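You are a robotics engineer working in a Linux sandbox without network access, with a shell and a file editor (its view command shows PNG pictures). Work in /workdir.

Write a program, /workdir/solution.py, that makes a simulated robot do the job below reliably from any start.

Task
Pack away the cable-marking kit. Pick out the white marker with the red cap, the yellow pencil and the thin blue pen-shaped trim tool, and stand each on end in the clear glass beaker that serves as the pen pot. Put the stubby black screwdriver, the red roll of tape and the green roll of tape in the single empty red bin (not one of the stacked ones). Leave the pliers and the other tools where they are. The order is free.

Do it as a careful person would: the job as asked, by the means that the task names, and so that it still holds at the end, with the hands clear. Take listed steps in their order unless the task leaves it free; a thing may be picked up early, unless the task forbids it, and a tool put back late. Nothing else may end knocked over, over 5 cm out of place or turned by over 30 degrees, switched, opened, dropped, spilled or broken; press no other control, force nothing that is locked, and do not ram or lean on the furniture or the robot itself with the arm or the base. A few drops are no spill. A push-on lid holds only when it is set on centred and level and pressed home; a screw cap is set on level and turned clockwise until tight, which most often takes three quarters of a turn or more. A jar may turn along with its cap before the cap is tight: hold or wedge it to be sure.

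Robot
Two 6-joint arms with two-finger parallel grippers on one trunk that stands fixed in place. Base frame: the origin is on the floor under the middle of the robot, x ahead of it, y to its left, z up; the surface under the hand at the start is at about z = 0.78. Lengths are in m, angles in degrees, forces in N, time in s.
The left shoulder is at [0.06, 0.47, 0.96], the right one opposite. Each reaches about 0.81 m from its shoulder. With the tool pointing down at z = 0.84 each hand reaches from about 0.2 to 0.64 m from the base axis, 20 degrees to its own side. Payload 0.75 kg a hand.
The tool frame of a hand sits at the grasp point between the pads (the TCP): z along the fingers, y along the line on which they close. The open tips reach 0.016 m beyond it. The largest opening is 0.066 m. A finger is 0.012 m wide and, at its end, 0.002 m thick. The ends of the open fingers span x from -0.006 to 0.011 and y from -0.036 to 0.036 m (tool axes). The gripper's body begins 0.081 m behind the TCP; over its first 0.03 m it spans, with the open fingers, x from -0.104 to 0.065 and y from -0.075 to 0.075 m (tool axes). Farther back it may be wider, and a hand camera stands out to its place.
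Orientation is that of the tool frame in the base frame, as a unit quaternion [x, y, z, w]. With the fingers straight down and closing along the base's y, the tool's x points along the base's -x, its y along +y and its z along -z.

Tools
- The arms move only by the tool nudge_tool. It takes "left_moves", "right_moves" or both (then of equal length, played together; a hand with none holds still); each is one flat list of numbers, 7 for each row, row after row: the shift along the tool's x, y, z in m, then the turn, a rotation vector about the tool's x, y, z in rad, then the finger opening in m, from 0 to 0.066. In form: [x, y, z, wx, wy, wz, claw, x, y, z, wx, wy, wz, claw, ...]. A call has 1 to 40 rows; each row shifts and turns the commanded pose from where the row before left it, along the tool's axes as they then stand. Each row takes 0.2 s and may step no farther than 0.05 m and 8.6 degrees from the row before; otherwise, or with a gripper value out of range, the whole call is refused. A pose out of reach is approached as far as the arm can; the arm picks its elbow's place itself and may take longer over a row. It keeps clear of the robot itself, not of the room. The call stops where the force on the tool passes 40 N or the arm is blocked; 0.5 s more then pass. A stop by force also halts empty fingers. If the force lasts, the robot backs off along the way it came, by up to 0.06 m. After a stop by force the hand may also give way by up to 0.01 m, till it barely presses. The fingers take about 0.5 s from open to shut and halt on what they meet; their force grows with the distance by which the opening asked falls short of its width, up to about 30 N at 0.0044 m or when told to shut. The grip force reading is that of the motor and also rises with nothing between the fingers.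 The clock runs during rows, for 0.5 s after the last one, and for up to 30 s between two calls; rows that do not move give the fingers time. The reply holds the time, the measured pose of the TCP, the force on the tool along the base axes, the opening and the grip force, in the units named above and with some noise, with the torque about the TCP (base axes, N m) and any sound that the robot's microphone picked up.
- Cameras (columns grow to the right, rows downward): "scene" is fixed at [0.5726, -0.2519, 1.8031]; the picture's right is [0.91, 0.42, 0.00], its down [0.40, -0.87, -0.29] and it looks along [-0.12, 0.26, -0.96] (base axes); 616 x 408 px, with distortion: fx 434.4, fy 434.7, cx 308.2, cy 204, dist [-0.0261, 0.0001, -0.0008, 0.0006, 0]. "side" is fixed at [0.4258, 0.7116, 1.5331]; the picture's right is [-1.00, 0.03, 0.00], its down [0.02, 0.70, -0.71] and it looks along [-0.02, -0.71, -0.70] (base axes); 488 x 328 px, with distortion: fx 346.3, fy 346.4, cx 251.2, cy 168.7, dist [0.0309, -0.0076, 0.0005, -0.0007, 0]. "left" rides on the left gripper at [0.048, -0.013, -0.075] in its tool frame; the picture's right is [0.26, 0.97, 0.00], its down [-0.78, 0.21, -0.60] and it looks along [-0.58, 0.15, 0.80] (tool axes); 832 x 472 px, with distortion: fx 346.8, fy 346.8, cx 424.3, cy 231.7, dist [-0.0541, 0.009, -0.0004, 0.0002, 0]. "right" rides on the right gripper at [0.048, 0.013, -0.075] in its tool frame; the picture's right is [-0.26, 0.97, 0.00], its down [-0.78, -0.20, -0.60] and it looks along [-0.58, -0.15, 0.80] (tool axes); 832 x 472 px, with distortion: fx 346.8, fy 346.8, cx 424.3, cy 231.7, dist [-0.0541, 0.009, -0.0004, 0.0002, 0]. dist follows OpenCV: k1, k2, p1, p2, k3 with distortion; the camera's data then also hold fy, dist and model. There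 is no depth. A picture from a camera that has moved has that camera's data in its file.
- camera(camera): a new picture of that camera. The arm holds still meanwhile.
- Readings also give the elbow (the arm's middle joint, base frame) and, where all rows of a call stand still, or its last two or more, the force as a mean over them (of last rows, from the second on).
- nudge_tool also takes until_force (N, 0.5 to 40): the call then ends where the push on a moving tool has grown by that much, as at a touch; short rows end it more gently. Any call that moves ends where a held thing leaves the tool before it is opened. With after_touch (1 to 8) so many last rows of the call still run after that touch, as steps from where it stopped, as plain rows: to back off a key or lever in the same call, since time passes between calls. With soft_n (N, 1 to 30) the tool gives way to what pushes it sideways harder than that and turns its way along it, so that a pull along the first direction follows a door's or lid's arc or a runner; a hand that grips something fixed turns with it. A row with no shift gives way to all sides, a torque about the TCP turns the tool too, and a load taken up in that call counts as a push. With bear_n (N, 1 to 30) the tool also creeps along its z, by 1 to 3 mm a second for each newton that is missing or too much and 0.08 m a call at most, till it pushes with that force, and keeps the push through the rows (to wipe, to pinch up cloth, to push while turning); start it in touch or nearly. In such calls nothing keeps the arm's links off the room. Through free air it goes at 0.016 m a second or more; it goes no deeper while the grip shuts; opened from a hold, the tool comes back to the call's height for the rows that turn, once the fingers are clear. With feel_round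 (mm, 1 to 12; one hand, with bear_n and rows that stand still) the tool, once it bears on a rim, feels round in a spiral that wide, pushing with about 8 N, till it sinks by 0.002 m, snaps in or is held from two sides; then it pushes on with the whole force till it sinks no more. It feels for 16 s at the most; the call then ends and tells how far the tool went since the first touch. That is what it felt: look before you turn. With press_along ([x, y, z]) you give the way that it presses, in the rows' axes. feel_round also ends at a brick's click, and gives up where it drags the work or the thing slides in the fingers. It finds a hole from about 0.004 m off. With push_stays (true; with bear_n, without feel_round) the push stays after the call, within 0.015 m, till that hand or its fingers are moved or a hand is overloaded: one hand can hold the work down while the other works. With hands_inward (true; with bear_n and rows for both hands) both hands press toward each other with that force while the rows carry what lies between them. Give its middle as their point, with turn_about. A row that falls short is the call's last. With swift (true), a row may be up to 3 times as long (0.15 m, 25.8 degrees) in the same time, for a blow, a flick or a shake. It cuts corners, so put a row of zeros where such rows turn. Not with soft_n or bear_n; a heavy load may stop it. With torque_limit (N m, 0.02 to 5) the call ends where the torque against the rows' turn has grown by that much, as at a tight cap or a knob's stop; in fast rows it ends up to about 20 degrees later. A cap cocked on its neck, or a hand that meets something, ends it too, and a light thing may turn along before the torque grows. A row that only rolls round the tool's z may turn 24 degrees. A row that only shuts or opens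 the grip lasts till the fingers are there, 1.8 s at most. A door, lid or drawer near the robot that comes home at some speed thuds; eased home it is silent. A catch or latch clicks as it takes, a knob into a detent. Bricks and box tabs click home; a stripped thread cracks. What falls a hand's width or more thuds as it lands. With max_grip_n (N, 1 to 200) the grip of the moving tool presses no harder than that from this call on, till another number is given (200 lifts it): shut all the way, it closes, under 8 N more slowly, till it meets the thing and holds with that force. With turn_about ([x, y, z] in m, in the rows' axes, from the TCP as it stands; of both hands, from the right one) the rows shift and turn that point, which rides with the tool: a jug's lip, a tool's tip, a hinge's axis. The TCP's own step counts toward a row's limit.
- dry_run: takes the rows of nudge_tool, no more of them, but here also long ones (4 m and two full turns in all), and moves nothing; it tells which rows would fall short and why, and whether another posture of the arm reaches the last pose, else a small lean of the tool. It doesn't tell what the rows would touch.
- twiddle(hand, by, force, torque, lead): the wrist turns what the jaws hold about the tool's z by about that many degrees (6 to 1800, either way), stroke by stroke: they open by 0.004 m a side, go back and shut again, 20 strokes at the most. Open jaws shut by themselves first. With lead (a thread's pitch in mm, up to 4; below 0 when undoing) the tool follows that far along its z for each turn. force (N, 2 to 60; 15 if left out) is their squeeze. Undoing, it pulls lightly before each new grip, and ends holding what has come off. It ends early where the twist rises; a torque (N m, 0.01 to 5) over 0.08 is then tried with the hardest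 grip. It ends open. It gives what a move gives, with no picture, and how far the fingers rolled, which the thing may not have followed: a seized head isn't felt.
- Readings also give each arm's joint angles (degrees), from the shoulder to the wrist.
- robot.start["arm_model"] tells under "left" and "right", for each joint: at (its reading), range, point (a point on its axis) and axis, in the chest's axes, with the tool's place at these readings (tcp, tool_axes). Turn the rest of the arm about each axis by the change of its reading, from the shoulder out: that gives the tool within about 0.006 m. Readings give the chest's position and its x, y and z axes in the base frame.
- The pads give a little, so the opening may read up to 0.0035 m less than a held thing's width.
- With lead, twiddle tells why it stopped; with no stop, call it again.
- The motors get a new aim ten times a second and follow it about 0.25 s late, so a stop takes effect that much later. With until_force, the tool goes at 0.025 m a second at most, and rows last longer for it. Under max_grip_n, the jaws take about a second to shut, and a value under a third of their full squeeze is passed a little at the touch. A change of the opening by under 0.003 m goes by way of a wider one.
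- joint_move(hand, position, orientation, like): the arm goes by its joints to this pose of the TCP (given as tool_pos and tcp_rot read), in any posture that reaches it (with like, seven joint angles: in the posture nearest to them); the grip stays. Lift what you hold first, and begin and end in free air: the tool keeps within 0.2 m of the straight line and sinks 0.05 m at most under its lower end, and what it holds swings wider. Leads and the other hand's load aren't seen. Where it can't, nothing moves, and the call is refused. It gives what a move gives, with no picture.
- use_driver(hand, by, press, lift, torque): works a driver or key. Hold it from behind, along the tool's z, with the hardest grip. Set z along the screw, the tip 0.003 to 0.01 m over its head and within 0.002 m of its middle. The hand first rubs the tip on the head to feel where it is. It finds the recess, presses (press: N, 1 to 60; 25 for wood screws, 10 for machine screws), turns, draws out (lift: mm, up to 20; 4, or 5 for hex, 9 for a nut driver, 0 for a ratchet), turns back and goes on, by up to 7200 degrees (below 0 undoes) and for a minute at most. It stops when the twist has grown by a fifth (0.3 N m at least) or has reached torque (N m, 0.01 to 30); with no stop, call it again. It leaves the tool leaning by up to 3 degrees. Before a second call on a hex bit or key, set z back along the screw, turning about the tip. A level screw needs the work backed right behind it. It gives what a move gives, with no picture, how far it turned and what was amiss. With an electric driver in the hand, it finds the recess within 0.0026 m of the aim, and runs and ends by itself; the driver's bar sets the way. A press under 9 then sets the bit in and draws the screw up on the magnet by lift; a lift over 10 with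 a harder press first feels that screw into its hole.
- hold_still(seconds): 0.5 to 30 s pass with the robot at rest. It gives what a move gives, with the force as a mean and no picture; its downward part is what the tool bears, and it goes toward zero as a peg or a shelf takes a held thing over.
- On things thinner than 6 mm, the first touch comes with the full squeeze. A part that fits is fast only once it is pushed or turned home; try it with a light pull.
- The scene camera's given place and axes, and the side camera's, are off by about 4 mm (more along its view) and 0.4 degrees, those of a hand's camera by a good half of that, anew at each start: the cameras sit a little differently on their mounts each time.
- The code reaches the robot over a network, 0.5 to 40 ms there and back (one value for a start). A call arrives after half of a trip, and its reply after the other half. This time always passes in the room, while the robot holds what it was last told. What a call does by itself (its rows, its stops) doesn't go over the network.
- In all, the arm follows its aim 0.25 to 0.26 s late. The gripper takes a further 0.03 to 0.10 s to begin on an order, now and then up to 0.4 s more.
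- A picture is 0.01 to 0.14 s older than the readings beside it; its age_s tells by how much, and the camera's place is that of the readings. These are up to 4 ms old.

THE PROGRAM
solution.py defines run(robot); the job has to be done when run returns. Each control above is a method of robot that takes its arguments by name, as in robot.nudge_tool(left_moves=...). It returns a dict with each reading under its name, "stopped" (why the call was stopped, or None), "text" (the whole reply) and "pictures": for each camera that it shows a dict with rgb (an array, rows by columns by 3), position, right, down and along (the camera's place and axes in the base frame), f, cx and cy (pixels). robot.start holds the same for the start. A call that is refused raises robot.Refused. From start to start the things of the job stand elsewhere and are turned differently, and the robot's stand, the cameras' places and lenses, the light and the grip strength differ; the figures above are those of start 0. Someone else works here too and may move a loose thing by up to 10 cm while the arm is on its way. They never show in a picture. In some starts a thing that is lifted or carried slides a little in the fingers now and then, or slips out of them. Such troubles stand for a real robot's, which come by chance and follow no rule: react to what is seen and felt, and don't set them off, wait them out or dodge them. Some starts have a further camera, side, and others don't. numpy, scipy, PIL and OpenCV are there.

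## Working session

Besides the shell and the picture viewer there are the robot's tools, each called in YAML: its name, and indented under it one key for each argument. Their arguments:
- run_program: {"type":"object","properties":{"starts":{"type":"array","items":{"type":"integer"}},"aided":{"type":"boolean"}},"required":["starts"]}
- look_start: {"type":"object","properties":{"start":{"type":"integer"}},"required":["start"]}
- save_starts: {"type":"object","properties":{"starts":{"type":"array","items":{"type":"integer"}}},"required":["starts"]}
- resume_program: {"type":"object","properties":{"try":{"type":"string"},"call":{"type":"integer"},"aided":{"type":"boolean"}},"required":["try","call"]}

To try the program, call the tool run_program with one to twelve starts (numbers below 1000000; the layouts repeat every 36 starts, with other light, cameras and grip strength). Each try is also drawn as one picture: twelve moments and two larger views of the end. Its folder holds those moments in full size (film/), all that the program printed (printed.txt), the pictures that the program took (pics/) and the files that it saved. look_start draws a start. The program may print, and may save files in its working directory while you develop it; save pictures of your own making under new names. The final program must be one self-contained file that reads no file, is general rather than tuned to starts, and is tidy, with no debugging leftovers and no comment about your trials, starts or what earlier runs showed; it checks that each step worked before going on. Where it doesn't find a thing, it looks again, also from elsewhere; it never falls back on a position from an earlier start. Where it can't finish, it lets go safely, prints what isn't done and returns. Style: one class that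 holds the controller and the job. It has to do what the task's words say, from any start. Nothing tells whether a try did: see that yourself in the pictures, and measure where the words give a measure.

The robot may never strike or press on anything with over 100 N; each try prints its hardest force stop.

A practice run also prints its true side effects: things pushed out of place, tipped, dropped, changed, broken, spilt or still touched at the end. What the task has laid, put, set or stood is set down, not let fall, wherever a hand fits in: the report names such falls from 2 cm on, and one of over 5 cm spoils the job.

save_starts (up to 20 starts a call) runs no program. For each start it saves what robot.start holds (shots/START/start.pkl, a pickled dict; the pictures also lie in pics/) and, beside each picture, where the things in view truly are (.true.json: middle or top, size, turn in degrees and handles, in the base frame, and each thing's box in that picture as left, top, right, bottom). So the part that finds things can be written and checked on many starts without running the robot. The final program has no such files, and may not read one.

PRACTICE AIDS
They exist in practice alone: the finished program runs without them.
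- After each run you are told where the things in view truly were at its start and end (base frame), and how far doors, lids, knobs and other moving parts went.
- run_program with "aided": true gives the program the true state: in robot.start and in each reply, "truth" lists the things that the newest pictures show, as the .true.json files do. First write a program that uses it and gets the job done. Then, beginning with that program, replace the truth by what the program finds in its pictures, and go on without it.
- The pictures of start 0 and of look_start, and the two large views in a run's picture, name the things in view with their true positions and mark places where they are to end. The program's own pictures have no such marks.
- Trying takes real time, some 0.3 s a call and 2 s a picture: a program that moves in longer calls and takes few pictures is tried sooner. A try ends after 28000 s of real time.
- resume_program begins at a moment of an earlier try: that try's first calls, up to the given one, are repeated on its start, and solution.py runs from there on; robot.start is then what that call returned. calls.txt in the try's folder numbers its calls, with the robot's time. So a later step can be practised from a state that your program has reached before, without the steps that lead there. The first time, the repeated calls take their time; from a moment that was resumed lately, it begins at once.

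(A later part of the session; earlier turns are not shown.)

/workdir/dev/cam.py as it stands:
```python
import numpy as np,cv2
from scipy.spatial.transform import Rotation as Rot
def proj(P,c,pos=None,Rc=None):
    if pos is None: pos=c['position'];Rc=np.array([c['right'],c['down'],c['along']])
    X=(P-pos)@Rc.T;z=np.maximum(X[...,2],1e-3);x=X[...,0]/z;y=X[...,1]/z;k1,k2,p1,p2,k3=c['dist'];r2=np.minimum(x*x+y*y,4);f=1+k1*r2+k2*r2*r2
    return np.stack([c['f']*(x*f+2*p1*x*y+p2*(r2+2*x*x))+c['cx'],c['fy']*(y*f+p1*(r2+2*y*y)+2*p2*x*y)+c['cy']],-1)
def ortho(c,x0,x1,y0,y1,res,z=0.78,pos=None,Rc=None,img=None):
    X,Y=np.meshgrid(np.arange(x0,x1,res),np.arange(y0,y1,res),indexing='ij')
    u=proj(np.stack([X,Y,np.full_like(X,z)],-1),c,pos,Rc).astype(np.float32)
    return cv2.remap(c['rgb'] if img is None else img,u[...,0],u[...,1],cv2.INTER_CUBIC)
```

View /workdir/view/tex.png

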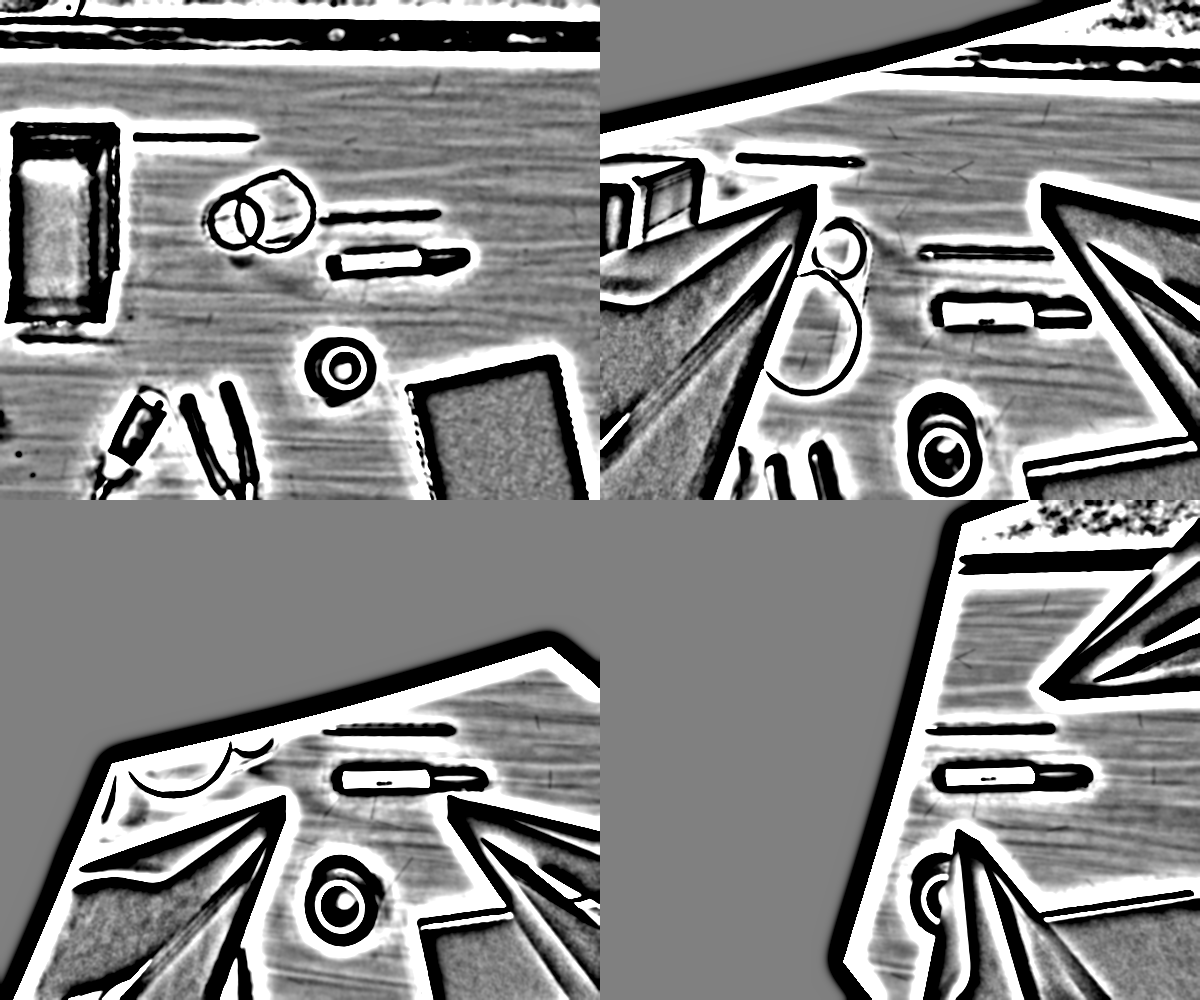

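```bash
cd /workdir; cat > dev/reg.py <<'E'
import numpy as np,cv2
from scipy.spatial.transform import Rotation as Rot
from cam import proj
Z=0.78
RES=0.0015;X0,X1,Y0,Y1=0.2,0.92,-0.62,0.62
GX,GY=np.meshgrid(np.arange(X0,X1,RES),np.arange(Y0,Y1,RES),indexing='ij')
GP=np.stack([GX,GY,np.full_like(GX,Z)],-1).astype(np.float32)
def blur(a,s): return cv2.GaussianBlur(a,(0,0),s)
def woodmask(rgb):
    f=blur(rgb.astype(np.float32),0.8)+3
    L=np.log(f);a=L[...,0]-L[...,1];b=L[...,1]-L[...,2];l=L[...,1]
    c=(a>0.0)&(a<0.36)&(b>0.06)&(b<0.42)&(l>np.log(110))
    a0,b0,l0=np.median(a[c]),np.median(b[c]),np.median(l[c])
    m=(abs(a-a0)<0.13)&(abs(b-b0)<0.11)&(l>l0-0.45)
    g=np.hypot(cv2.Sobel(l,-1,1,0),cv2.Sobel(l,-1,0,1))/8
    m&=g<0.025
    return cv2.erode(m.astype(np.uint8),np.ones((3,3),np.uint8)).astype(np.float32),np.log(rgb[...,1:].astype(np.float32)+3).mean(2)
def band(L,m,s1,s2):
    d=blur(L*m,s1)/(blur(m,s1)+1e-4)-blur(L*m,s2)/(blur(m,s2)+1e-4)
    e=np.sqrt(blur(d*d*m,10)/(blur(m,10)+1e-4)+0.002**2)
    return np.clip(d/e,-2.5,2.5)*m
def warp(c,pos,Rc,m,L,P,maxd=9):
    u=proj(P,c,pos.astype(np.float32),Rc.astype(np.float32)).astype(np.float32)
    X=(P-pos.astype(np.float32))
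    ok=((X@Rc[2].astype(np.float32))>0.02)&(np.linalg.norm(X,axis=-1)<maxd)
    return (cv2.remap(m,u[...,0],u[...,1],cv2.INTER_LINEAR)>0.9)*ok.astype(np.float32),cv2.remap(L,u[...,0],u[...,1],cv2.INTER_LINEAR,borderMode=cv2.BORDER_REPLICATE)
class Ref:
    def __init__(s,c,pos=None,Rc=None):
        if pos is None: pos=c['position'];Rc=np.array([c['right'],c['down'],c['along']])
        m,L=woodmask(c['rgb']);s.m,s.L=warp(c,pos,Rc,m,L,GP)
        s.D={k:band(s.L,s.m,*k) for k in((2,8),(1.2,5))}
    def align(s,c,pivot,x0=np.zeros(6),search=True,show=None):
        m,L=woodmask(c['rgb']);L=blur(L*m,1.0)/(blur(m,1.0)+1e-4)
        p0=c['position'];Rc0=np.array([c['right'],c['down'],c['along']]);h=p0[2]-Z
        def pose(x):
            R=Rot.from_rotvec(x[3:]).as_matrix();return R@(p0-pivot)+pivot+x[:3],Rc0@R.T
        maxd=h*1.9
        mm,_=warp(c,*pose(x0),m,L,GP[::4,::4],maxd);ii,jj=np.nonzero(mm)
        if len(ii)<20: return None
        sl=np.s_[max(ii.min()*4-20,0):ii.max()*4+20,max(jj.min()*4-20,0):jj.max()*4+20];P=GP[sl]
        def gn(x,k,n):
            D=s.D[k][sl];mr=s.m[sl]
            for it in range(n):
                pos,Rc=pose(x);mm,LL=warp(c,pos,Rc,m,L,P,maxd);H=band(LL,mm,*k)
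                w=cv2.erode(mm*mr,np.ones((3,3),np.uint8))>0
                A=(D+H)/2;gx=cv2.Sobel(A,-1,0,1)[w]/8/RES;gy=cv2.Sobel(A,-1,1,0)[w]/8/RES
                Q=P[w].astype(float);ray=Q-pos
                g=np.c_[gx,gy,-(gx*ray[:,0]+gy*ray[:,1])/ray[:,2]]
                J=np.c_[g,np.cross(Q-pivot-x[:3],g)];r=(H-D)[w]
                wt=1/(1+(r/1.0)**2);HH=J.T@(J*wt[:,None])/30
                W=np.diag([1/.012**2]*3+[1/.1**2]*3)
                dx=np.linalg.solve(HH+W,J.T@(r*wt)/30-W@x)*1.5
                x=np.r_[x[:3]+dx[:3],(Rot.from_rotvec(dx[3:])*Rot.from_rotvec(x[3:])).as_rotvec()]
                if abs(dx[:3]).max()<1e-4 and abs(dx[3:]).max()<5e-4:break
            return x,np.corrcoef(H[w],D[w])[0,1],w.sum(),np.sqrt(np.diag(np.linalg.inv(HH+W))),H,D
        cands=[x0]
        if search:
            cands=[]
            k=(2,8);D=s.D[k][sl];pad=36;Dp=cv2.copyMakeBorder(D,pad,pad,pad,pad,0)
            for yaw in np.radians([-6,-3,0,3,6]):
              for tx,ty in np.radians([(0,0),(4,0),(-4,0),(0,4),(0,-4)]):
                x=x0+np.r_[0,0,0,tx,ty,yaw];mm,LL=warp(c,*pose(x),m,L,P,maxd);H=band(LL,mm,*k)
                cc=cv2.matchTemplate(Dp,H,cv2.TM_CCORR)/mm.sum();i,j=np.unravel_index(cc.argmax(),cc.shape)
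                cands.append((cc.max(),x+np.r_[(i-pad)*RES,(j-pad)*RES,0,0,0,0]))
            cands=[x for _,x in sorted(cands,key=lambda a:-a[0])[:3]]
        best=max((gn(x,(2,8),15) for x in cands),key=lambda a:a[1])
        best=gn(best[0],(1.2,5),15)
        if show is not None: show+= [np.repeat(np.clip(128+a*50,0,255).astype(np.uint8)[...,None],3,2) for a in best[4:]]
        return best[:4]+pose(best[0])
E
cat > dev/t1.py <<'E'
import pickle,sys,time
from reg import *
np.set_printoptions(precision=1,suppress=True,linewidth=200)
L=pickle.load(open(sys.argv[1]+'/log.pkl','rb'))
ref=Ref([r for k,r,c in L if k=='cam' and c=='scene'][0]['pictures']['scene'])
last=L[0][1]
for k,r,c in L:
    if k=='move': last=r
    if k=='cam' and c in('left','right'):
        t=time.time();o=ref.align(r['pictures'][c],np.array(last[c+'_tool_pos']))
        if o: print(c,last[c+'_tool_pos'],np.array(last[c+'_joint angles']),o[0][:3]*1000,np.degrees(o[0][3:]),'ncc %.2f'%o[1],o[2],o[3][:3]*1000,np.degrees(o[3][3:]),'%.1fs'%(time.time()-t))
E
python3 dev/t1.py runs/003_start0
```

```text
left [0.3505, 0.2016, 1.0026] [42.5  7.7  0.  91.3  0.5 80.9 42.5] [-0.2  3.4 -0.7] [-2.8  6.1  1.2] ncc 0.88 45143 [0.3 0.7 0.7] [0.1 0.1 0. ] 3.4s
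left [0.3521, 0.1983, 0.9263] [ 42.7  12.    0.  100.6   0.4  67.   42.6] [ 0.8  3.4 -0.9] [-2.6  5.8  2.3] ncc 0.86 28108 [0.4 0.8 0.9] [0.1 0.2 0.1] 1.9s
left [0.4987, 0.2498, 0.9197] [26.5 29.7  0.  74.1  0.5 76.5 26.4] [ 0.6 -0.1 -2.2] [-3.9  5.2  1.7] ncc 0.87 26195 [0.4 1.1 0.8] [0.2 0.2 0.1] 2.0s
left [0.5, 0.2492, 0.9194] [26.5 29.8  0.  74.1  0.4 76.1 86.3] [ 0.1  1.  -2.1] [-4.2  5.1  1.5] ncc 0.86 29113 [0.6 0.8 0.3] [0.1 0.1 0.1] 1.7s
left [0.4986, 0.2502, 0.9176] [ 26.5  29.8   0.   74.4   0.3  76.1 -63.3] [ 0.4 -1.5 -1.7] [-3.5  5.1  1.9] ncc 0.85 20251 [0.5 1.1 0.4] [0.3 0.1 0.2] 1.5s
left [0.5002, 0.2489, 0.9079] [ 25.5  15.6   0.  104.3   5.3  32.1  -8.1] [ 6.7 -1.8 -4.8] [-2.3  5.   3.8] ncc 0.79 12755 [0.7 2.4 1.7] [0.6 0.4 0.4] 0.8s
left [0.3521, 0.0024, 0.9524] [58.1 44.2  0.  42.3 -0.2 93.5  8.1] [2.9 9.3 1.2] [-0.9  6.4  0.1] ncc 0.80 22617 [0.5 1.1 1. ] [0.1 0.2 0.1] 2.3s
left [0.6172, 0.2171, 0.8993] [24.1 40.1  0.  63.4  1.3 52.5 -1.6] [ 4.5  4.8 -5.3] [-3.9  5.   1.4] ncc 0.84 9502 [0.9 2.  2.1] [0.5 0.4 0.4] 0.7s
left [0.4494, 0.2978, 0.9054] [ 23.8  40.    0.   64.5   0.  106.6  -1.2] [ 0.8 -1.4  2.6] [-4.4  5.1  1.8] ncc 0.90 34708 [0.6 0.6 0.3] [0.1 0.2 0.1] 1.5s
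left [0.3992, 0.3979, 0.8928] [ 11.5   7.2   0.  114.5   1.1  59.7  10.6] [ 2.8 -5.6 -3.4] [-4.7  4.1  3.1] ncc 0.88 26477 [0.4 0.8 0.7] [0.2 0.2 0.1] 1.4s
left [0.3992, 0.3979, 0.8929] [ 11.5   7.2   0.  114.5   1.1  59.7  11. ] [ 2.7 -5.5 -3.4] [-4.7  4.1  3.1] ncc 0.87 24029 [0.4 0.9 0.7] [0.3 0.2 0.1] 1.6s
left [0.3992, 0.3979, 0.8931] [ 11.5   7.1   0.  114.5   1.1  59.7  11. ] [ 2.8 -5.9 -3.4] [-4.6  4.1  3.1] ncc 0.86 21805 [0.5 0.9 0.7] [0.2 0.3 0.1] 1.5s
left [0.3993, 0.398, 0.8933] [ 11.5   7.1   0.  114.5   1.1  59.7  11.1] [ 2.6 -6.4 -3.2] [-4.5  4.   3.1] ncc 0.88 20356 [0.7 1.  0.7] [0.2 0.4 0.1] 1.3s
left [0.4021, 0.3964, 0.7957] [ 11.8  19.    0.  120.7   1.1  39.8  11.4] [ 3.1 -2.1 -2.7] [-4.5  4.3  3.9] ncc 0.66 6826 [0.5 1.4 1.2] [1.  0.7 0.5] 0.6s
```

```bash
cd /workdir; cat > dev/ik.py <<'E'
import numpy as np, pickle, time
from scipy.spatial.transform import Rotation as Rot
def Rz(a): c,s=np.cos(a),np.sin(a); return np.array([[c,-s,0],[s,c,0],[0,0,1.]])
def Ry(a): c,s=np.cos(a),np.sin(a); return np.array([[c,0,s],[0,1,0],[-s,0,c]])
DOWN=np.diag([-1.,1,-1]);rad=np.radians
UP=np.array([0.0596,0,0.3]);LU=np.linalg.norm(UP);AU=np.arctan2(UP[0],UP[2]);LF=0.3;LH=0.1997
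SG={'left':-1,'right':1}
def SH(s): return np.array([0.06,-0.47*SG[s],0.96])
def fk(s,q,full=False):
    g=SG[s];R0=Rz(g*q[0]);e=SH(s)+R0@Ry(q[1])@UP;R2=R0@Ry(q[1]+q[2]);w=e+R2[:,2]*LF
    R3=R2@Rz(g*q[3]);R=R3@Ry(q[4])@Rz(g*q[5])
    if full: return w+R[:,2]*LH,R,np.array([SH(s),SH(s),e,w,w,w]),np.array([g*R0[:,2],R0[:,1],R0[:,1],g*R2[:,2],R3[:,1],g*R[:,2]])
    return w+R[:,2]*LH,R
def wrap(a): return (a+np.pi)%(2*np.pi)-np.pi
def ik(s,p,R,near=None):
    g=SG[s];w=p-R[:,2]*LH-SH(s);a=np.arctan2(w[1],w[0]);r=np.hypot(*w[:2]);d=np.linalg.norm(w)
    c=(d*d-LU*LU-LF*LF)/(2*LU*LF)
    if abs(c)>1:return None
    b=np.arccos(c);q1=np.arctan2(r,w[2])-np.arctan2(LF*np.sin(b),LU+LF*np.cos(b))-AU;q2=b+AU
    M=(Rz(a)@Ry(q1+q2)).T@R
    q4=np.arccos(np.clip(M[2,2],-1,1));q3=np.arctan2(M[1,2],M[0,2]);q5=np.arctan2(M[2,1],-M[2,0])
    S=[np.array([g*a,q1,q2,g*q3,q4,g*q5]),np.array([g*a,q1,q2,g*wrap(q3+np.pi),-q4,g*wrap(q5+np.pi)])]
    if near is None: return S[0] if abs(q3)<np.pi/2 else S[1]
    return min(S,key=lambda q:abs(q-near).sum())
def q_of(rep,side): return np.radians(np.array(rep[side+'_joint angles'])[[0,1,3,4,5,6]])
E
cat dev/ik.py > solution.py; cat >> solution.py <<'E'
def run(robot):
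    log=[('start',robot.start,None)]
    S=('left','right')
    cmd={s:(np.array(robot.start[s+'_tool_pos']),Rot.from_quat(robot.start[s+'_tcp_rot']).as_matrix()) for s in S}
    def go(T,g=0.066,step=0.035,still=1):
        n=1
        for s,(p,R) in T.items():
            n=int(max(n,np.ceil(np.linalg.norm(p-cmd[s][0])/step),np.ceil(Rot.from_matrix(cmd[s][1].T@R).magnitude()/0.13)))
        kw={}
        for s,(p,R) in T.items():
            p0,R0=cmd[s];w=Rot.from_matrix(R0.T@R).as_rotvec();rows=[];Rc=R0
            for i in range(n):
                rows+=list(Rc.T@(p-p0)/n)+list(w/n)+[g];Rc=Rc@Rot.from_rotvec(w/n).as_matrix()
            rows+=[0,0,0,0,0,0,g]*still;kw[s+'_moves']=[float(x) for x in rows];cmd[s]=(p,R)
        t=time.time();r=robot.nudge_tool(**kw)
        print('n',n,r['time_s'],'real %.1f'%(time.time()-t),r['stopped']);log.append(('move',r,dict(cmd)))
    def jm(s,p,R):
        t=time.time();q=np.degrees(ik(s,p,R))
        r=robot.joint_move(hand=s,position=list(p),orientation=list(Rot.from_matrix(R).as_quat()),like=[q[0],q[1],0,*q[2:]]);cmd[s]=(p,R)
        print('jm',r['time_s'],'real %.1f'%(time.time()-t),r['stopped'],r['text'].split('\n')[0],q.round(1),r[s+'_joint angles']);log.append(('move',r,dict(cmd)))
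    def cam(c):
        r=robot.camera(camera=c);log.append(('cam',r,c))
    park={s:(np.array([0.22,-0.45*SG[s],1.05]),DOWN) for s in S}
    go(park);cam('scene')
    rng=np.random.default_rng(int(robot.start['left_tool_pos'][0]*1e4))
    for s in S:
        g=SG[s];k=0
        while k<11:
            p=np.array([rng.uniform(.28,.66),-g*rng.uniform(-.08,.36),rng.uniform(.95,1.0)])
            a=np.arctan2(p[1]+g*.47,p[0]-.06)
            R=Rz(a+rng.uniform(-1.5,1.5))@Ry(-rng.uniform(0,.6))@Rz(rng.uniform(-1.5,1.5))@DOWN
            q=ik(s,p,R)
            if q is None or q[2]<rad(25) or q[1]>rad(66) or q[4]<rad(25) or abs(q[5])>rad(130) or q[4]>rad(115):continue
            if (R@np.array([-.58,0,.8]))[2]>-0.6:continue
            k+=1
            if k%3==0: jm(s,p,R)
            else: go({s:(p,R)})
            cam(s)
            if k%4==0:
                for d in([0,0,.004],[0,0,.004],[0,0,.004],[0,0,-.004],[0,0,-.004],[0,0,-.004],[0,0,-.004]):
                    go({s:(cmd[s][0]+d,R)})
        go({s:park[s]})
    pickle.dump(log,open('log.pkl','wb'))
E
```

```text
(no output)
```

run_program:
  starts: [1,8,21]
  aided: true

```text
start 1: the program ran to its end; ended at 95 s after 76 calls; force stops 0; side effects: none; picture: runs/004_start1/film.png
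truly, at the start (base frame, m): marker pen middle [0.315, 0.15, 0.789], turned -177.0 degrees; lab beaker middle [0.461, 0.009, 0.827], turned -19.0 degrees; pencil middle [0.422, 0.183, 0.783], turned 20.0 degrees; trim tool middle [0.346, 0.016, 0.783], turned 52.0 degrees; stubby screwdriver middle [0.306, -0.417, 0.796], turned 119.0 degrees; stacking parts bin middle [0.336, -0.109, 0.82], turned -86.0 degrees; insulating tape middle [0.488, -0.329, 0.789], turned 132.0 degrees; insulating tape middle [0.648, 0.131, 0.789], turned 104.0 degrees; nine volt battery middle [0.61, -0.22, 0.804], turned -102.0 degrees; power resistor middle [0.59, -0.35, 0.785], turned -75.0 degrees; blackened fuse middle [0.57, -0.45, 0.783], turned 10.0 degrees; cross screwdriver middle [0.68, -0.09, 0.795], turned -28.0 degrees
truly, at the end (base frame, m): marker pen middle [0.315, 0.15, 0.789], turned -177.0 degrees; lab beaker middle [0.461, 0.009, 0.827], turned -19.0 degrees; pencil middle [0.422, 0.183, 0.783], turned 20.0 degrees; trim tool middle [0.346, 0.016, 0.783], turned 52.0 degrees; stubby screwdriver middle [0.306, -0.417, 0.796], turned 119.0 degrees; stacking parts bin middle [0.336, -0.109, 0.82], turned -86.0 degrees; insulating tape middle [0.488, -0.329, 0.789], turned 132.0 degrees; insulating tape middle [0.648, 0.131, 0.789], turned 104.0 degrees; blackened fuse middle [0.57, -0.45, 0.783], turned 10.0 degrees; black test probe middle [0.43, -0.744, 0.79], turned -87.0 degrees
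n 12 3.2 real 4.8 None
n 9 5.8 real 3.5 None
n 7 7.9 real 2.4 None
jm 9.1 real 1.5 None time_s: 9.1 [ 64.9  25.3  73.7 -11.1  79.7  12.8] [64.7, 28.1, 0.0, 73.3, -10.8, 80.2, 12.5]
n 5 10.8 real 2.0 None
n 1 11.8 real 1.2 None
n 1 12.7 real 1.3 None
n 1 13.7 real 1.1 None
n 1 14.6 real 1.1 None
n 1 15.5 real 2.1 None
n 1 16.4 real 1.4 None
n 1 17.4 real 1.2 None
n 12 20.6 real 3.7 None
jm 23.5 real 3.6 None time_s: 23.5 [19.8 15.1 86.3 -8.9 77.7 40.6] [19.7, 15.2, 0.0, 87.1, -8.6, 77.5, 40.4]
n 11 26.4 real 3.5 None
n 6 28.4 real 3.2 None
n 1 29.4 real 1.0 None
n 1 30.3 real 1.2 None
n 1 31.2 real 1.3 None
n 1 32.1 real 1.1 None
n 1 33.1 real 1.6 None
n 1 34.0 real 1.2 None
n 1 34.9 real 1.1 None
jm 37.5 real 3.7 None time_s: 37.5 [60.5 16.4 88.1 -6.9 70.3 74.2] [60.4, 16.6, 0.0, 88.8, -6.6, 70.4, 74.0]
n 9 40.1 real 2.8 None
n 5 42.0 real 2.7 None
n 12 45.1 real 4.3 None
n 12 48.3 real 3.9 None
n 17 52.4 real 4.5 None
jm 54.8 real 2.6 None time_s: 54.8 [ 58.3  43.4  37.5  -0.2  92.6 -15.9] [58.2, 44.2, 0.0, 37.6, -0.4, 92.9, -15.8]
n 7 57.1 real 2.4 None
n 1 58.1 real 1.2 None
n 1 59.0 real 1.6 None
n 1 60.0 real 1.2 None
n 1 60.9 real 1.3 None
n 1 61.8 real 1.4 None
n 1 62.8 real 1.4 None
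n 1 63.7 real 1.0 None
n 5 65.4 real 2.4 None
jm 67.2 real 2.6 None time_s: 67.2 [ 22.6  26.   71.   -8.2  55.3 -57.6] [22.4, 26.4, 0.0, 71.7, -8.0, 56.0, -57.5]
n 20 71.9 real 6.3 None
n 23 77.3 real 5.4 None
n 1 78.3 real 1.1 None
n 1 79.2 real 1.3 None
n 1 80.1 real 1.3 None
n 1 81.0 real 1.2 None
n 1 82.0 real 0.8 None
n 1 82.9 real 1.3 None
n 1 83.8 real 1.5 None
jm 85.6 real 2.4 None time_s: 85.6 [ 20.7  16.7  81.7   2.   68.6 -12.9] [20.8, 17.1, 0.0, 82.3, 2.2, 68.7, -13.1]
n 12 88.8 real 3.2 None
n 8 91.2 real 2.7 None
n 16 95.1 real 3.3 None

start 8: the program ran to its end; ended at 101 s after 76 calls; force stops 0; side effects: none; picture: runs/004_start8/film.png
truly, at the start (base frame, m): marker pen middle [0.587, 0.233, 0.789], turned 91.0 degrees; lab beaker middle [0.496, 0.14, 0.827], turned 80.0 degrees; pencil middle [0.426, 0.327, 0.783], turned -161.0 degrees; trim tool middle [0.472, 0.001, 0.783], turned -137.0 degrees; stubby screwdriver middle [0.441, -0.193, 0.796], turned -62.0 degrees; stacking parts bin middle [0.59, -0.043, 0.82], turned 3.0 degrees; insulating tape middle [0.592, -0.28, 0.789], turned 123.0 degrees; insulating tape middle [0.72, 0.253, 0.789], turned 179.0 degrees
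truly, at the end (base frame, m): marker pen middle [0.587, 0.233, 0.789], turned 91.0 degrees; lab beaker middle [0.496, 0.14, 0.827], turned 80.0 degrees; pencil middle [0.426, 0.327, 0.783], turned -161.0 degrees; trim tool middle [0.472, 0.001, 0.783], turned -137.0 degrees; stubby screwdriver middle [0.441, -0.193, 0.796], turned -62.0 degrees; stacking parts bin middle [0.59, -0.043, 0.82], turned 3.0 degrees; insulating tape middle [0.592, -0.28, 0.789], turned 123.0 degrees; insulating tape middle [0.72, 0.253, 0.789], turned 179.0 degrees; black test probe middle [0.53, -0.644, 0.79], turned -87.0 degrees
n 11 3.0 real 4.4 None
n 10 5.7 real 3.5 None
n 9 8.3 real 2.8 None
jm 10.6 real 2.5 None time_s: 10.6 [  29.8   14.    84.5    8.8   73.2 -104.9] [30.0, 16.2, 0.0, 84.5, 8.4, 73.2, -104.9]
n 21 15.6 real 5.8 None
n 1 16.6 real 1.2 None
n 1 17.5 real 1.1 None
n 1 18.4 real 1.3 None
n 1 19.3 real 1.4 None
n 1 20.2 real 1.2 None
n 1 21.2 real 1.1 None
n 1 22.1 real 2.0 None
n 18 26.4 real 5.7 None
jm 28.0 real 2.0 None time_s: 28.0 [ 27.6  13.3  91.1   3.6  70.5 -98.8] [27.8, 15.6, 0.0, 90.9, 3.3, 70.7, -98.5]
n 18 32.3 real 5.3 None
n 7 34.5 real 2.1 None
n 1 35.4 real 1.4 None
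n 1 36.3 real 1.3 None
n 1 37.2 real 1.3 None
n 1 38.1 real 1.4 None
n 1 39.1 real 1.9 None
n 1 40.0 real 1.3 None
n 1 40.9 real 1.2 None
jm 42.2 real 1.9 None time_s: 42.2 [ 26.6   9.5 101.3  13.6  54.3  37.4] [27.0, 11.7, 0.0, 101.1, 12.9, 54.7, 37.5]
n 9 44.7 real 3.2 None
n 6 46.7 real 2.2 None
n 11 49.6 real 4.2 None
n 12 52.7 real 3.9 None
n 12 55.9 real 3.1 None
jm 58.4 real 3.3 None time_s: 58.4 [41.7 50.6 34.  26.2 82.1 20.9] [41.6, 50.8, 0.0, 35.3, 25.7, 81.7, 20.6]
n 15 62.1 real 3.8 None
n 1 63.0 real 1.2 None
n 1 64.0 real 1.1 None
n 1 64.9 real 1.6 None
n 1 65.8 real 0.9 None
n 1 66.7 real 1.0 None
n 1 67.6 real 1.1 None
n 1 68.5 real 1.4 None
n 20 73.3 real 5.4 None
jm 74.7 real 1.6 None time_s: 74.7 [ 22.   -4.9 110.4  10.8  69.    7.2] [22.3, -3.1, 0.0, 110.4, 10.5, 69.1, 7.1]
n 7 76.8 real 2.2 None
n 4 78.4 real 1.6 None
n 1 79.3 real 1.1 None
n 1 80.2 real 1.0 None
n 1 81.1 real 1.3 None
n 1 82.1 real 1.2 None
n 1 83.0 real 1.3 None
n 1 83.9 real 1.3 None
n 1 84.8 real 1.8 None
jm 86.7 real 1.8 None time_s: 86.7 [ 46.4  19.1  90.2 -10.2  41.2 -65.7] [46.3, 21.7, 0.0, 89.9, -10.0, 41.8, -65.6]
n 18 91.1 real 4.5 None
n 22 96.2 real 6.5 None
n 22 101.3 real 6.7 None

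start 21: the program ran to its end; ended at 90 s after 76 calls; force stops 1, the hardest at 40 N; side effects: none; picture: runs/004_start21/film.png
truly, at the start (base frame, m): marker pen middle [0.536, 0.231, 0.789], turned -60.0 degrees; lab beaker middle [0.593, -0.06, 0.827], turned 112.0 degrees; pencil middle [0.378, 0.098, 0.783], turned -30.0 degrees; trim tool middle [0.464, -0.01, 0.783], turned -128.0 degrees; stubby screwdriver middle [0.369, -0.392, 0.796], turned 80.0 degrees; stacking parts bin middle [0.448, -0.165, 0.82], turned -1.0 degrees; insulating tape middle [0.567, -0.339, 0.789], turned -96.0 degrees; insulating tape middle [0.617, 0.12, 0.789], turned 4.0 degrees
truly, at the end (base frame, m): marker pen middle [0.536, 0.231, 0.789], turned -60.0 degrees; lab beaker middle [0.593, -0.06, 0.827], turned 112.0 degrees; pencil middle [0.378, 0.098, 0.783], turned -30.0 degrees; trim tool middle [0.464, -0.01, 0.783], turned -128.0 degrees; stubby screwdriver middle [0.369, -0.392, 0.796], turned 80.0 degrees; stacking parts bin middle [0.448, -0.165, 0.82], turned -1.0 degrees; insulating tape middle [0.567, -0.339, 0.789], turned -96.0 degrees; insulating tape middle [0.617, 0.12, 0.789], turned 4.0 degrees
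n 11 3.0 real 4.3 None
n 14 6.5 real 4.2 None
n 15 10.3 real 4.9 None
jm 12.2 real 2.9 stopped (left hand): the force on the tool passed its limit at 40 N (the readings are from after the stop); the commanded pose is now the measured one time_s: 12.2 [ 40.7  42.9  38.9  11.5  77.9 -86.9] [40.6, 47.6, 0.0, 37.5, 2.0, 84.1, -35.0]
n 12 15.3 real 3.6 None
n 1 16.3 real 1.3 None
n 1 17.2 real 1.2 None
n 1 18.1 real 1.1 None
n 1 19.0 real 1.0 None
n 1 19.9 real 1.1 None
n 1 20.8 real 1.1 None
n 1 21.7 real 1.5 None
n 9 24.4 real 2.5 None
jm 26.3 real 2.3 None time_s: 26.3 [ 60.1  42.8  39.  -13.7  93.2  73.3] [59.8, 43.4, 0.0, 39.3, -13.1, 93.4, 73.3]
n 17 30.5 real 4.7 None
n 7 32.6 real 3.0 None
n 1 33.6 real 1.1 None
n 1 34.5 real 1.1 None
n 1 35.4 real 1.1 None
n 1 36.3 real 1.0 None
n 1 37.2 real 0.9 None
n 1 38.1 real 1.4 None
n 1 39.0 real 1.9 None
jm 40.9 real 2.6 None time_s: 40.9 [66.5 42.8 43.6  0.6 89.4 73.6] [66.4, 43.0, 0.0, 44.7, 0.7, 89.1, 73.2]
n 6 42.9 real 2.3 None
n 6 44.8 real 2.3 None
n 13 48.2 real 3.7 None
n 12 51.3 real 2.7 None
n 7 53.4 real 3.0 None
jm 54.8 real 1.5 None time_s: 54.8 [ 24.3   5.3 101.   -3.1  66.9 -26.5] [24.3, 7.5, 0.0, 100.5, -3.1, 67.4, -26.6]
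n 9 57.3 real 3.5 None
n 1 58.3 real 1.1 None
n 1 59.2 real 1.2 None
n 1 60.1 real 1.1 None
n 1 61.0 real 1.1 None
n 1 61.9 real 1.2 None
n 1 62.8 real 1.4 None
n 1 63.7 real 2.0 None
n 17 67.8 real 4.1 None
jm 69.7 real 1.9 None time_s: 69.7 [ 42.   50.   30.8 -15.6  91.3  28. ] [41.8, 50.8, 0.0, 31.1, -15.2, 91.6, 28.0]
n 7 71.8 real 2.1 None
n 6 73.9 real 2.3 None
n 1 74.8 real 1.1 None
n 1 75.8 real 1.0 None
n 1 76.7 real 1.0 None
n 1 77.6 real 1.0 None
n 1 78.5 real 1.0 None
n 1 79.4 real 1.0 None
n 1 80.3 real 1.6 None
jm 82.8 real 2.4 None time_s: 82.8 [  22.   -21.5  128.6    8.8   62.7 -105.7] [22.0, -20.3, 0.0, 128.5, 8.7, 62.9, -105.7]
n 16 86.8 real 5.0 None
n 4 88.3 real 1.6 None
n 6 90.2 real 2.1 None
```

```bash
cd /workdir; ls runs; head -50 runs/*start8/printed.txt
```

```text
003_start0
004_start1
004_start21
004_start8
n 11 3.0 real 4.4 None
n 10 5.7 real 3.5 None
n 9 8.3 real 2.8 None
jm 10.6 real 2.5 None time_s: 10.6 [  29.8   14.    84.5    8.8   73.2 -104.9] [30.0, 16.2, 0.0, 84.5, 8.4, 73.2, -104.9]
n 21 15.6 real 5.8 None
n 1 16.6 real 1.2 None
n 1 17.5 real 1.1 None
n 1 18.4 real 1.3 None
n 1 19.3 real 1.4 None
n 1 20.2 real 1.2 None
n 1 21.2 real 1.1 None
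n 1 22.1 real 2.0 None
n 18 26.4 real 5.7 None
jm 28.0 real 2.0 None time_s: 28.0 [ 27.6  13.3  91.1   3.6  70.5 -98.8] [27.8, 15.6, 0.0, 90.9, 3.3, 70.7, -98.5]
n 18 32.3 real 5.3 None
n 7 34.5 real 2.1 None
n 1 35.4 real 1.4 None
n 1 36.3 real 1.3 None
n 1 37.2 real 1.3 None
n 1 38.1 real 1.4 None
n 1 39.1 real 1.9 None
n 1 40.0 real 1.3 None
n 1 40.9 real 1.2 None
jm 42.2 real 1.9 None time_s: 42.2 [ 26.6   9.5 101.3  13.6  54.3  37.4] [27.0, 11.7, 0.0, 101.1, 12.9, 54.7, 37.5]
n 9 44.7 real 3.2 None
n 6 46.7 real 2.2 None
n 11 49.6 real 4.2 None
n 12 52.7 real 3.9 None
n 12 55.9 real 3.1 None
jm 58.4 real 3.3 None time_s: 58.4 [41.7 50.6 34.  26.2 82.1 20.9] [41.6, 50.8, 0.0, 35.3, 25.7, 81.7, 20.6]
n 15 62.1 real 3.8 None
n 1 63.0 real 1.2 None
n 1 64.0 real 1.1 None
n 1 64.9 real 1.6 None
n 1 65.8 real 0.9 None
n 1 66.7 real 1.0 None
n 1 67.6 real 1.1 None
n 1 68.5 real 1.4 None
n 20 73.3 real 5.4 None
jm 74.7 real 1.6 None time_s: 74.7 [ 22.   -4.9 110.4  10.8  69.    7.2] [22.3, -3.1, 0.0, 110.4, 10.5, 69.1, 7.1]
n 7 76.8 real 2.2 None
n 4 78.4 real 1.6 None
n 1 79.3 real 1.1 None
n 1 80.2 real 1.0 None
n 1 81.1 real 1.3 None
n 1 82.1 real 1.2 None
n 1 83.0 real 1.3 None
n 1 83.9 real 1.3 None
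n 1 84.8 real 1.8 None
jm 86.7 real 1.8 None time_s: 86.7 [ 46.4  19.1  90.2 -10.2  41.2 -65.7] [46.3, 21.7, 0.0, 89.9, -10.0, 41.8, -65.6]
```

```bash
cd /workdir; cat > dev/t2.py <<'E'
import pickle,sys
from ik import *
np.set_printoptions(precision=2,suppress=True,linewidth=220,floatmode='fixed')
L=pickle.load(open(sys.argv[1]+'/log.pkl','rb'))
prev={}
for k,r,c in L:
    if k=='move':
        for s in('left','right'):
            qm=q_of(r,s);qc=ik(s,*c[s],near=qm)
            qm=ik(s,np.array(r[s+'_tool_pos']),Rot.from_quat(r[s+'_tcp_rot']).as_matrix(),near=qm)
            if s in prev and abs(qc-prev[s]).max()>1e-6 and s==sys.argv[2]:
                print(s,'q',np.degrees(qc[1:3]).round(),'dq',np.degrees(qc-prev[s]),'err',np.degrees(qm-qc),'F',r[s+'_force'],'dz %.1f'%((r[s+'_tool_pos'][2]-c[s][0][2])*1e3))
            prev[s]=qc
E
python3 dev/t2.py runs/004_start21 left;  python3 dev/t2.py runs/004_start8 right
```

```text
left q [37.00 54.00] dq [ 15.74  74.72 -70.45  -0.10 -16.30 -87.39] err [-0.45 -0.59  0.71  0.82 -0.04 -0.15] F [-22.4, 9.0, -4.4] dz 1.6
left q [48.00 36.00] dq [ 17.94  11.67 -18.67 -12.53  15.77 125.62] err [-0.36  0.47 -1.47  0.53  0.98 -0.51] F [-26.8, 23.4, -8.0] dz 2.6
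left q [43.00 39.00] dq [  -0.10   -5.36    3.16   24.09  -14.80 -132.22] err [-0.13  4.81 -1.72 -9.46  6.38 51.86] F [-9.7, 8.5, -3.3] dz -50.1
left q [37.00 48.00] dq [-15.53  -6.08   8.93 -11.46  16.73  70.39] err [  7.10 -19.03  37.23   8.14  -4.64  56.39] F [17.5, -11.4, 0.2] dz -24.7
left q [37.00 47.00] dq [ 0.00  0.13 -0.99  0.00  0.86  0.00] err [  7.04 -19.26  38.25   8.09  -5.11  56.48] F [6.4, -4.8, -6.1] dz -27.8
left q [37.00 46.00] dq [ 0.00  0.15 -1.03  0.00  0.88  0.00] err [  6.99 -19.47  39.01   8.12  -5.41  56.49] F [-1.9, -0.5, -9.6] dz -29.7
left q [37.00 45.00] dq [ 0.00  0.17 -1.08  0.00  0.91  0.00] err [  6.90 -19.63  39.25   8.10  -5.48  56.52] F [-1.9, 0.2, -9.8] dz -29.5
left q [37.00 46.00] dq [ 0.00 -0.17  1.08 -0.00 -0.91 -0.00] err [  6.86 -19.51  38.19   8.11  -4.69  56.47] F [11.7, -7.6, -0.9] dz -25.3
left q [37.00 47.00] dq [ 0.00 -0.15  1.03 -0.00 -0.88 -0.00] err [  6.84 -19.37  37.63   8.17  -4.60  56.48] F [17.6, -10.6, 3.3] dz -23.9
left q [37.00 48.00] dq [ 0.00 -0.13  0.99 -0.00 -0.86 -0.00] err [  6.82 -19.28  37.36   8.18  -4.41  56.47] F [17.0, -10.2, 2.0] dz -23.3
left q [37.00 49.00] dq [ 0.00 -0.11  0.95 -0.00 -0.85 -0.00] err [  6.87 -19.22  37.33   8.14  -4.53  56.51] F [16.8, -10.4, 1.9] dz -23.7
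left q [50.00 27.00] dq [ -9.22  12.87 -21.39  -1.24   4.69  53.83] err [  5.68 -42.22  74.73   3.73 -14.92  54.86] F [13.3, -5.8, 0.0] dz -22.2
left q [43.00 39.00] dq [ 44.18  -6.82  11.63 -12.42  -5.33  35.93] err [-0.31  0.56  0.29  0.53  0.25  0.11] F [-15.6, 28.8, -9.4] dz -7.6
left q [ 9.00 92.00] dq [  -1.39  -33.73   53.00   10.40  -21.59 -122.40] err [ 0.12  2.40 -0.23 -0.07  0.15  0.19] F [8.9, -14.7, 0.0] dz -16.7
left q [14.00 92.00] dq [-17.21   5.19  -0.07  -3.82  -4.11  30.74] err [ 0.16  0.04  0.88  0.13  0.30 -0.31] F [-11.2, 8.9, -2.0] dz -5.2
left q [14.00 91.00] dq [ 0.00 -0.21 -0.49  0.04  0.69 -0.09] err [ 0.19  0.30  0.74 -0.08 -0.12 -0.17] F [-13.5, 11.1, -4.8] dz -6.2
left q [14.00 91.00] dq [ 0.00 -0.20 -0.50  0.03  0.70 -0.09] err [ 0.14  0.50  0.97 -0.06 -0.31  0.05] F [-11.4, 9.5, -5.2] dz -8.9
left q [14.00 90.00] dq [ 0.00 -0.19 -0.51  0.03  0.70 -0.09] err [ 0.06  0.71  0.86  0.02 -0.09 -0.06] F [-9.6, 7.9, -6.6] dz -10.1
left q [14.00 91.00] dq [ 0.00  0.19  0.51 -0.03 -0.70  0.09] err [ 0.13  0.50  0.36 -0.10  0.54 -0.02] F [-6.1, 4.8, -0.1] dz -5.9
left q [14.00 91.00] dq [ 0.00  0.20  0.50 -0.03 -0.70  0.09] err [ 0.12  0.32 -0.17 -0.00  0.40 -0.25] F [4.0, -3.3, 7.5] dz -1.7
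left q [14.00 92.00] dq [ 0.00  0.21  0.49 -0.04 -0.69  0.09] err [ 0.15  0.19 -0.19 -0.03  0.44 -0.23] F [1.6, -1.8, 7.0] dz -0.6
left q [14.00 92.00] dq [ 0.00  0.22  0.48 -0.04 -0.69  0.09] err [ 0.09  0.03 -0.06  0.08  0.32 -0.32] F [1.3, -2.5, 6.9] dz -0.1
left q [43.00 44.00] dq [ 25.02  28.37 -48.86   7.74  22.63  91.81] err [-0.16  0.21  1.05  0.04 -0.23 -0.28] F [-12.8, 29.3, -7.1] dz -7.7
left q [51.00 26.00] dq [ -2.73   8.31 -17.37  -2.12   8.39 -46.24] err [ 0.23  0.81  0.03 -0.13  0.24  0.21] F [-15.5, 30.1, -7.7] dz -8.4
left q [32.00 62.00] dq [ -8.95 -19.30  36.01  -0.94 -12.28  30.95] err [ 0.24  2.99 -0.29 -0.13  0.32 -0.50] F [16.6, -23.2, 2.9] dz -25.1
left q [-38.00 125.00] dq [-47.75 -69.94  62.65   2.42   7.73 -51.14] err [ 0.49  0.96 -0.12 -0.02 -0.14  0.26] F [10.1, -4.5, 5.0] dz -2.1
right q [24.00 78.00] dq [ 36.48  61.95 -46.97  -3.28 -21.57  20.04] err [-0.21 -0.48  0.26  0.39  0.08  0.03] F [-13.3, -12.2, -3.9] dz 2.6
right q [-11.00 123.00] dq [ -2.73 -34.60  44.93  -5.99 -28.12 -81.09] err [ 0.15  0.88 -0.22 -0.16  0.19  0.71] F [9.3, 9.6, 2.2] dz -4.4
right q [51.00 34.00] dq [  0.79  61.35 -88.84  35.45  38.54  74.88] err [-0.06  0.15  1.30 -0.43 -0.50 -0.33] F [-22.9, -20.3, -4.7] dz -9.6
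right q [-17.00 122.00] dq [ -9.45 -67.31  87.73 -36.79 -17.74 100.81] err [-0.14  1.42  0.06  0.36 -0.31 -0.42] F [10.9, 6.2, 0.0] dz -7.7
right q [-17.00 121.00] dq [ 0.00 -0.20 -0.61  0.07  0.80 -0.16] err [-0.09  1.43  0.70  0.14 -0.26 -0.16] F [3.8, 2.2, -6.5] dz -11.3
right q [-17.00 121.00] dq [ 0.00 -0.19 -0.62  0.07  0.79 -0.16] err [-0.12  1.41  0.93  0.07 -0.23  0.02] F [1.5, 0.6, -8.6] dz -12.4
right q [-17.00 120.00] dq [ 0.00 -0.18 -0.63  0.06  0.79 -0.16] err [-0.11  1.53  0.93  0.04 -0.33  0.22] F [1.1, 1.1, -10.0] dz -13.0
right q [-17.00 121.00] dq [ 0.00  0.18  0.63 -0.06 -0.79  0.16] err [-0.16  1.30  0.31  0.17  0.27  0.00] F [6.9, 4.1, -0.1] dz -8.7
right q [-17.00 121.00] dq [ 0.00  0.19  0.62 -0.07 -0.79  0.16] err [-0.15  1.15 -0.11  0.23  0.23 -0.23] F [8.3, 4.4, 4.2] dz -5.6
right q [-17.00 122.00] dq [ 0.00  0.20  0.61 -0.07 -0.80  0.16] err [-0.04  0.93 -0.21  0.15  0.32 -0.04] F [6.3, 4.2, 3.6] dz -3.9
right q [-17.00 122.00] dq [ 0.00  0.21  0.60 -0.07 -0.80  0.17] err [ 0.01  0.65 -0.22  0.12  0.26 -0.01] F [5.0, 2.0, 4.7] dz -2.3
right q [ 9.00 99.00] dq [  24.32   25.65  -23.11    2.54    5.91 -122.00] err [-0.02 -0.03  0.89 -0.05 -0.37  0.33] F [-6.4, -13.0, -3.6] dz -4.3
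right q [ -5.00 110.00] dq [-34.58 -14.02  11.15  18.98  -0.39   7.32] err [ 0.33  1.75  0.02 -0.31 -0.00 -0.04] F [13.6, 7.0, 2.0] dz -10.8
right q [34.00 63.00] dq [ -9.63  38.89 -47.65   8.05   6.93 -18.05] err [ 0.28  0.27  1.01 -0.47 -0.50  0.42] F [-21.7, -3.7, -3.4] dz -8.6
right q [26.00 70.00] dq [ 18.38  -7.82   7.62 -11.82  -4.50  37.92] err [-0.22  2.77  0.26  0.22 -0.15 -0.34] F [5.7, 2.7, -5.4] dz -26.7
right q [26.00 70.00] dq [ 0.00 -0.09 -0.62 -0.03  0.70  0.09] err [-0.17  2.82  0.54  0.23  0.01 -0.19] F [-0.4, -1.1, -7.9] dz -28.9
right q [26.00 69.00] dq [ 0.00 -0.08 -0.63 -0.03  0.71  0.09] err [-0.12  2.55  0.96  0.17 -0.24 -0.14] F [0.7, 0.4, -8.4] dz -28.7
right q [26.00 68.00] dq [ 0.00 -0.07 -0.65 -0.03  0.72  0.09] err [-0.10  2.64  0.83  0.17 -0.19 -0.23] F [0.8, -0.7, -7.7] dz -28.8
right q [26.00 69.00] dq [ 0.00  0.07  0.65  0.03 -0.72 -0.09] err [-0.12  2.52  0.20  0.15  0.30 -0.29] F [17.9, 10.3, 0.7] dz -24.4
right q [26.00 70.00] dq [ 0.00  0.08  0.63  0.03 -0.71 -0.09] err [-0.07  2.37  0.09  0.11  0.29 -0.11] F [20.1, 11.7, 2.3] dz -22.4
right q [26.00 70.00] dq [ 0.00  0.09  0.62  0.03 -0.70 -0.09] err [-0.11  2.29 -0.02  0.15  0.33 -0.03] F [18.2, 10.3, 2.0] dz -21.0
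right q [26.00 71.00] dq [ 0.00  0.10  0.60  0.03 -0.70 -0.09] err [-0.10  2.11  0.02  0.15  0.21 -0.02] F [15.9, 9.6, 2.5] dz -19.5
right q [19.00 90.00] dq [ 15.66  -7.18  19.25 -17.27 -29.59 -92.68] err [-0.17  2.62 -0.37  0.36  0.64 -0.07] F [13.9, 14.1, -1.1] dz -23.3
right q [  5.00 103.00] dq [-14.46 -13.97  12.32  39.36  11.26  87.53] err [ 0.15  2.09 -0.31 -0.43  0.54 -0.21] F [14.1, 8.7, -0.2] dz -15.4
right q [40.00 48.00] dq [   4.83   34.89  -55.00  -15.76   32.10 -144.79] err [-0.15  0.46  0.53 -0.09  0.11  0.49] F [-20.5, -15.8, -6.2] dz -7.7
right q [-38.00 125.00] dq [-29.64 -78.14  77.36 -13.42   8.67 130.05] err [ 0.91  1.25 -0.45 -0.22  0.16  0.56] F [10.0, 2.2, 3.8] dz -1.2
```

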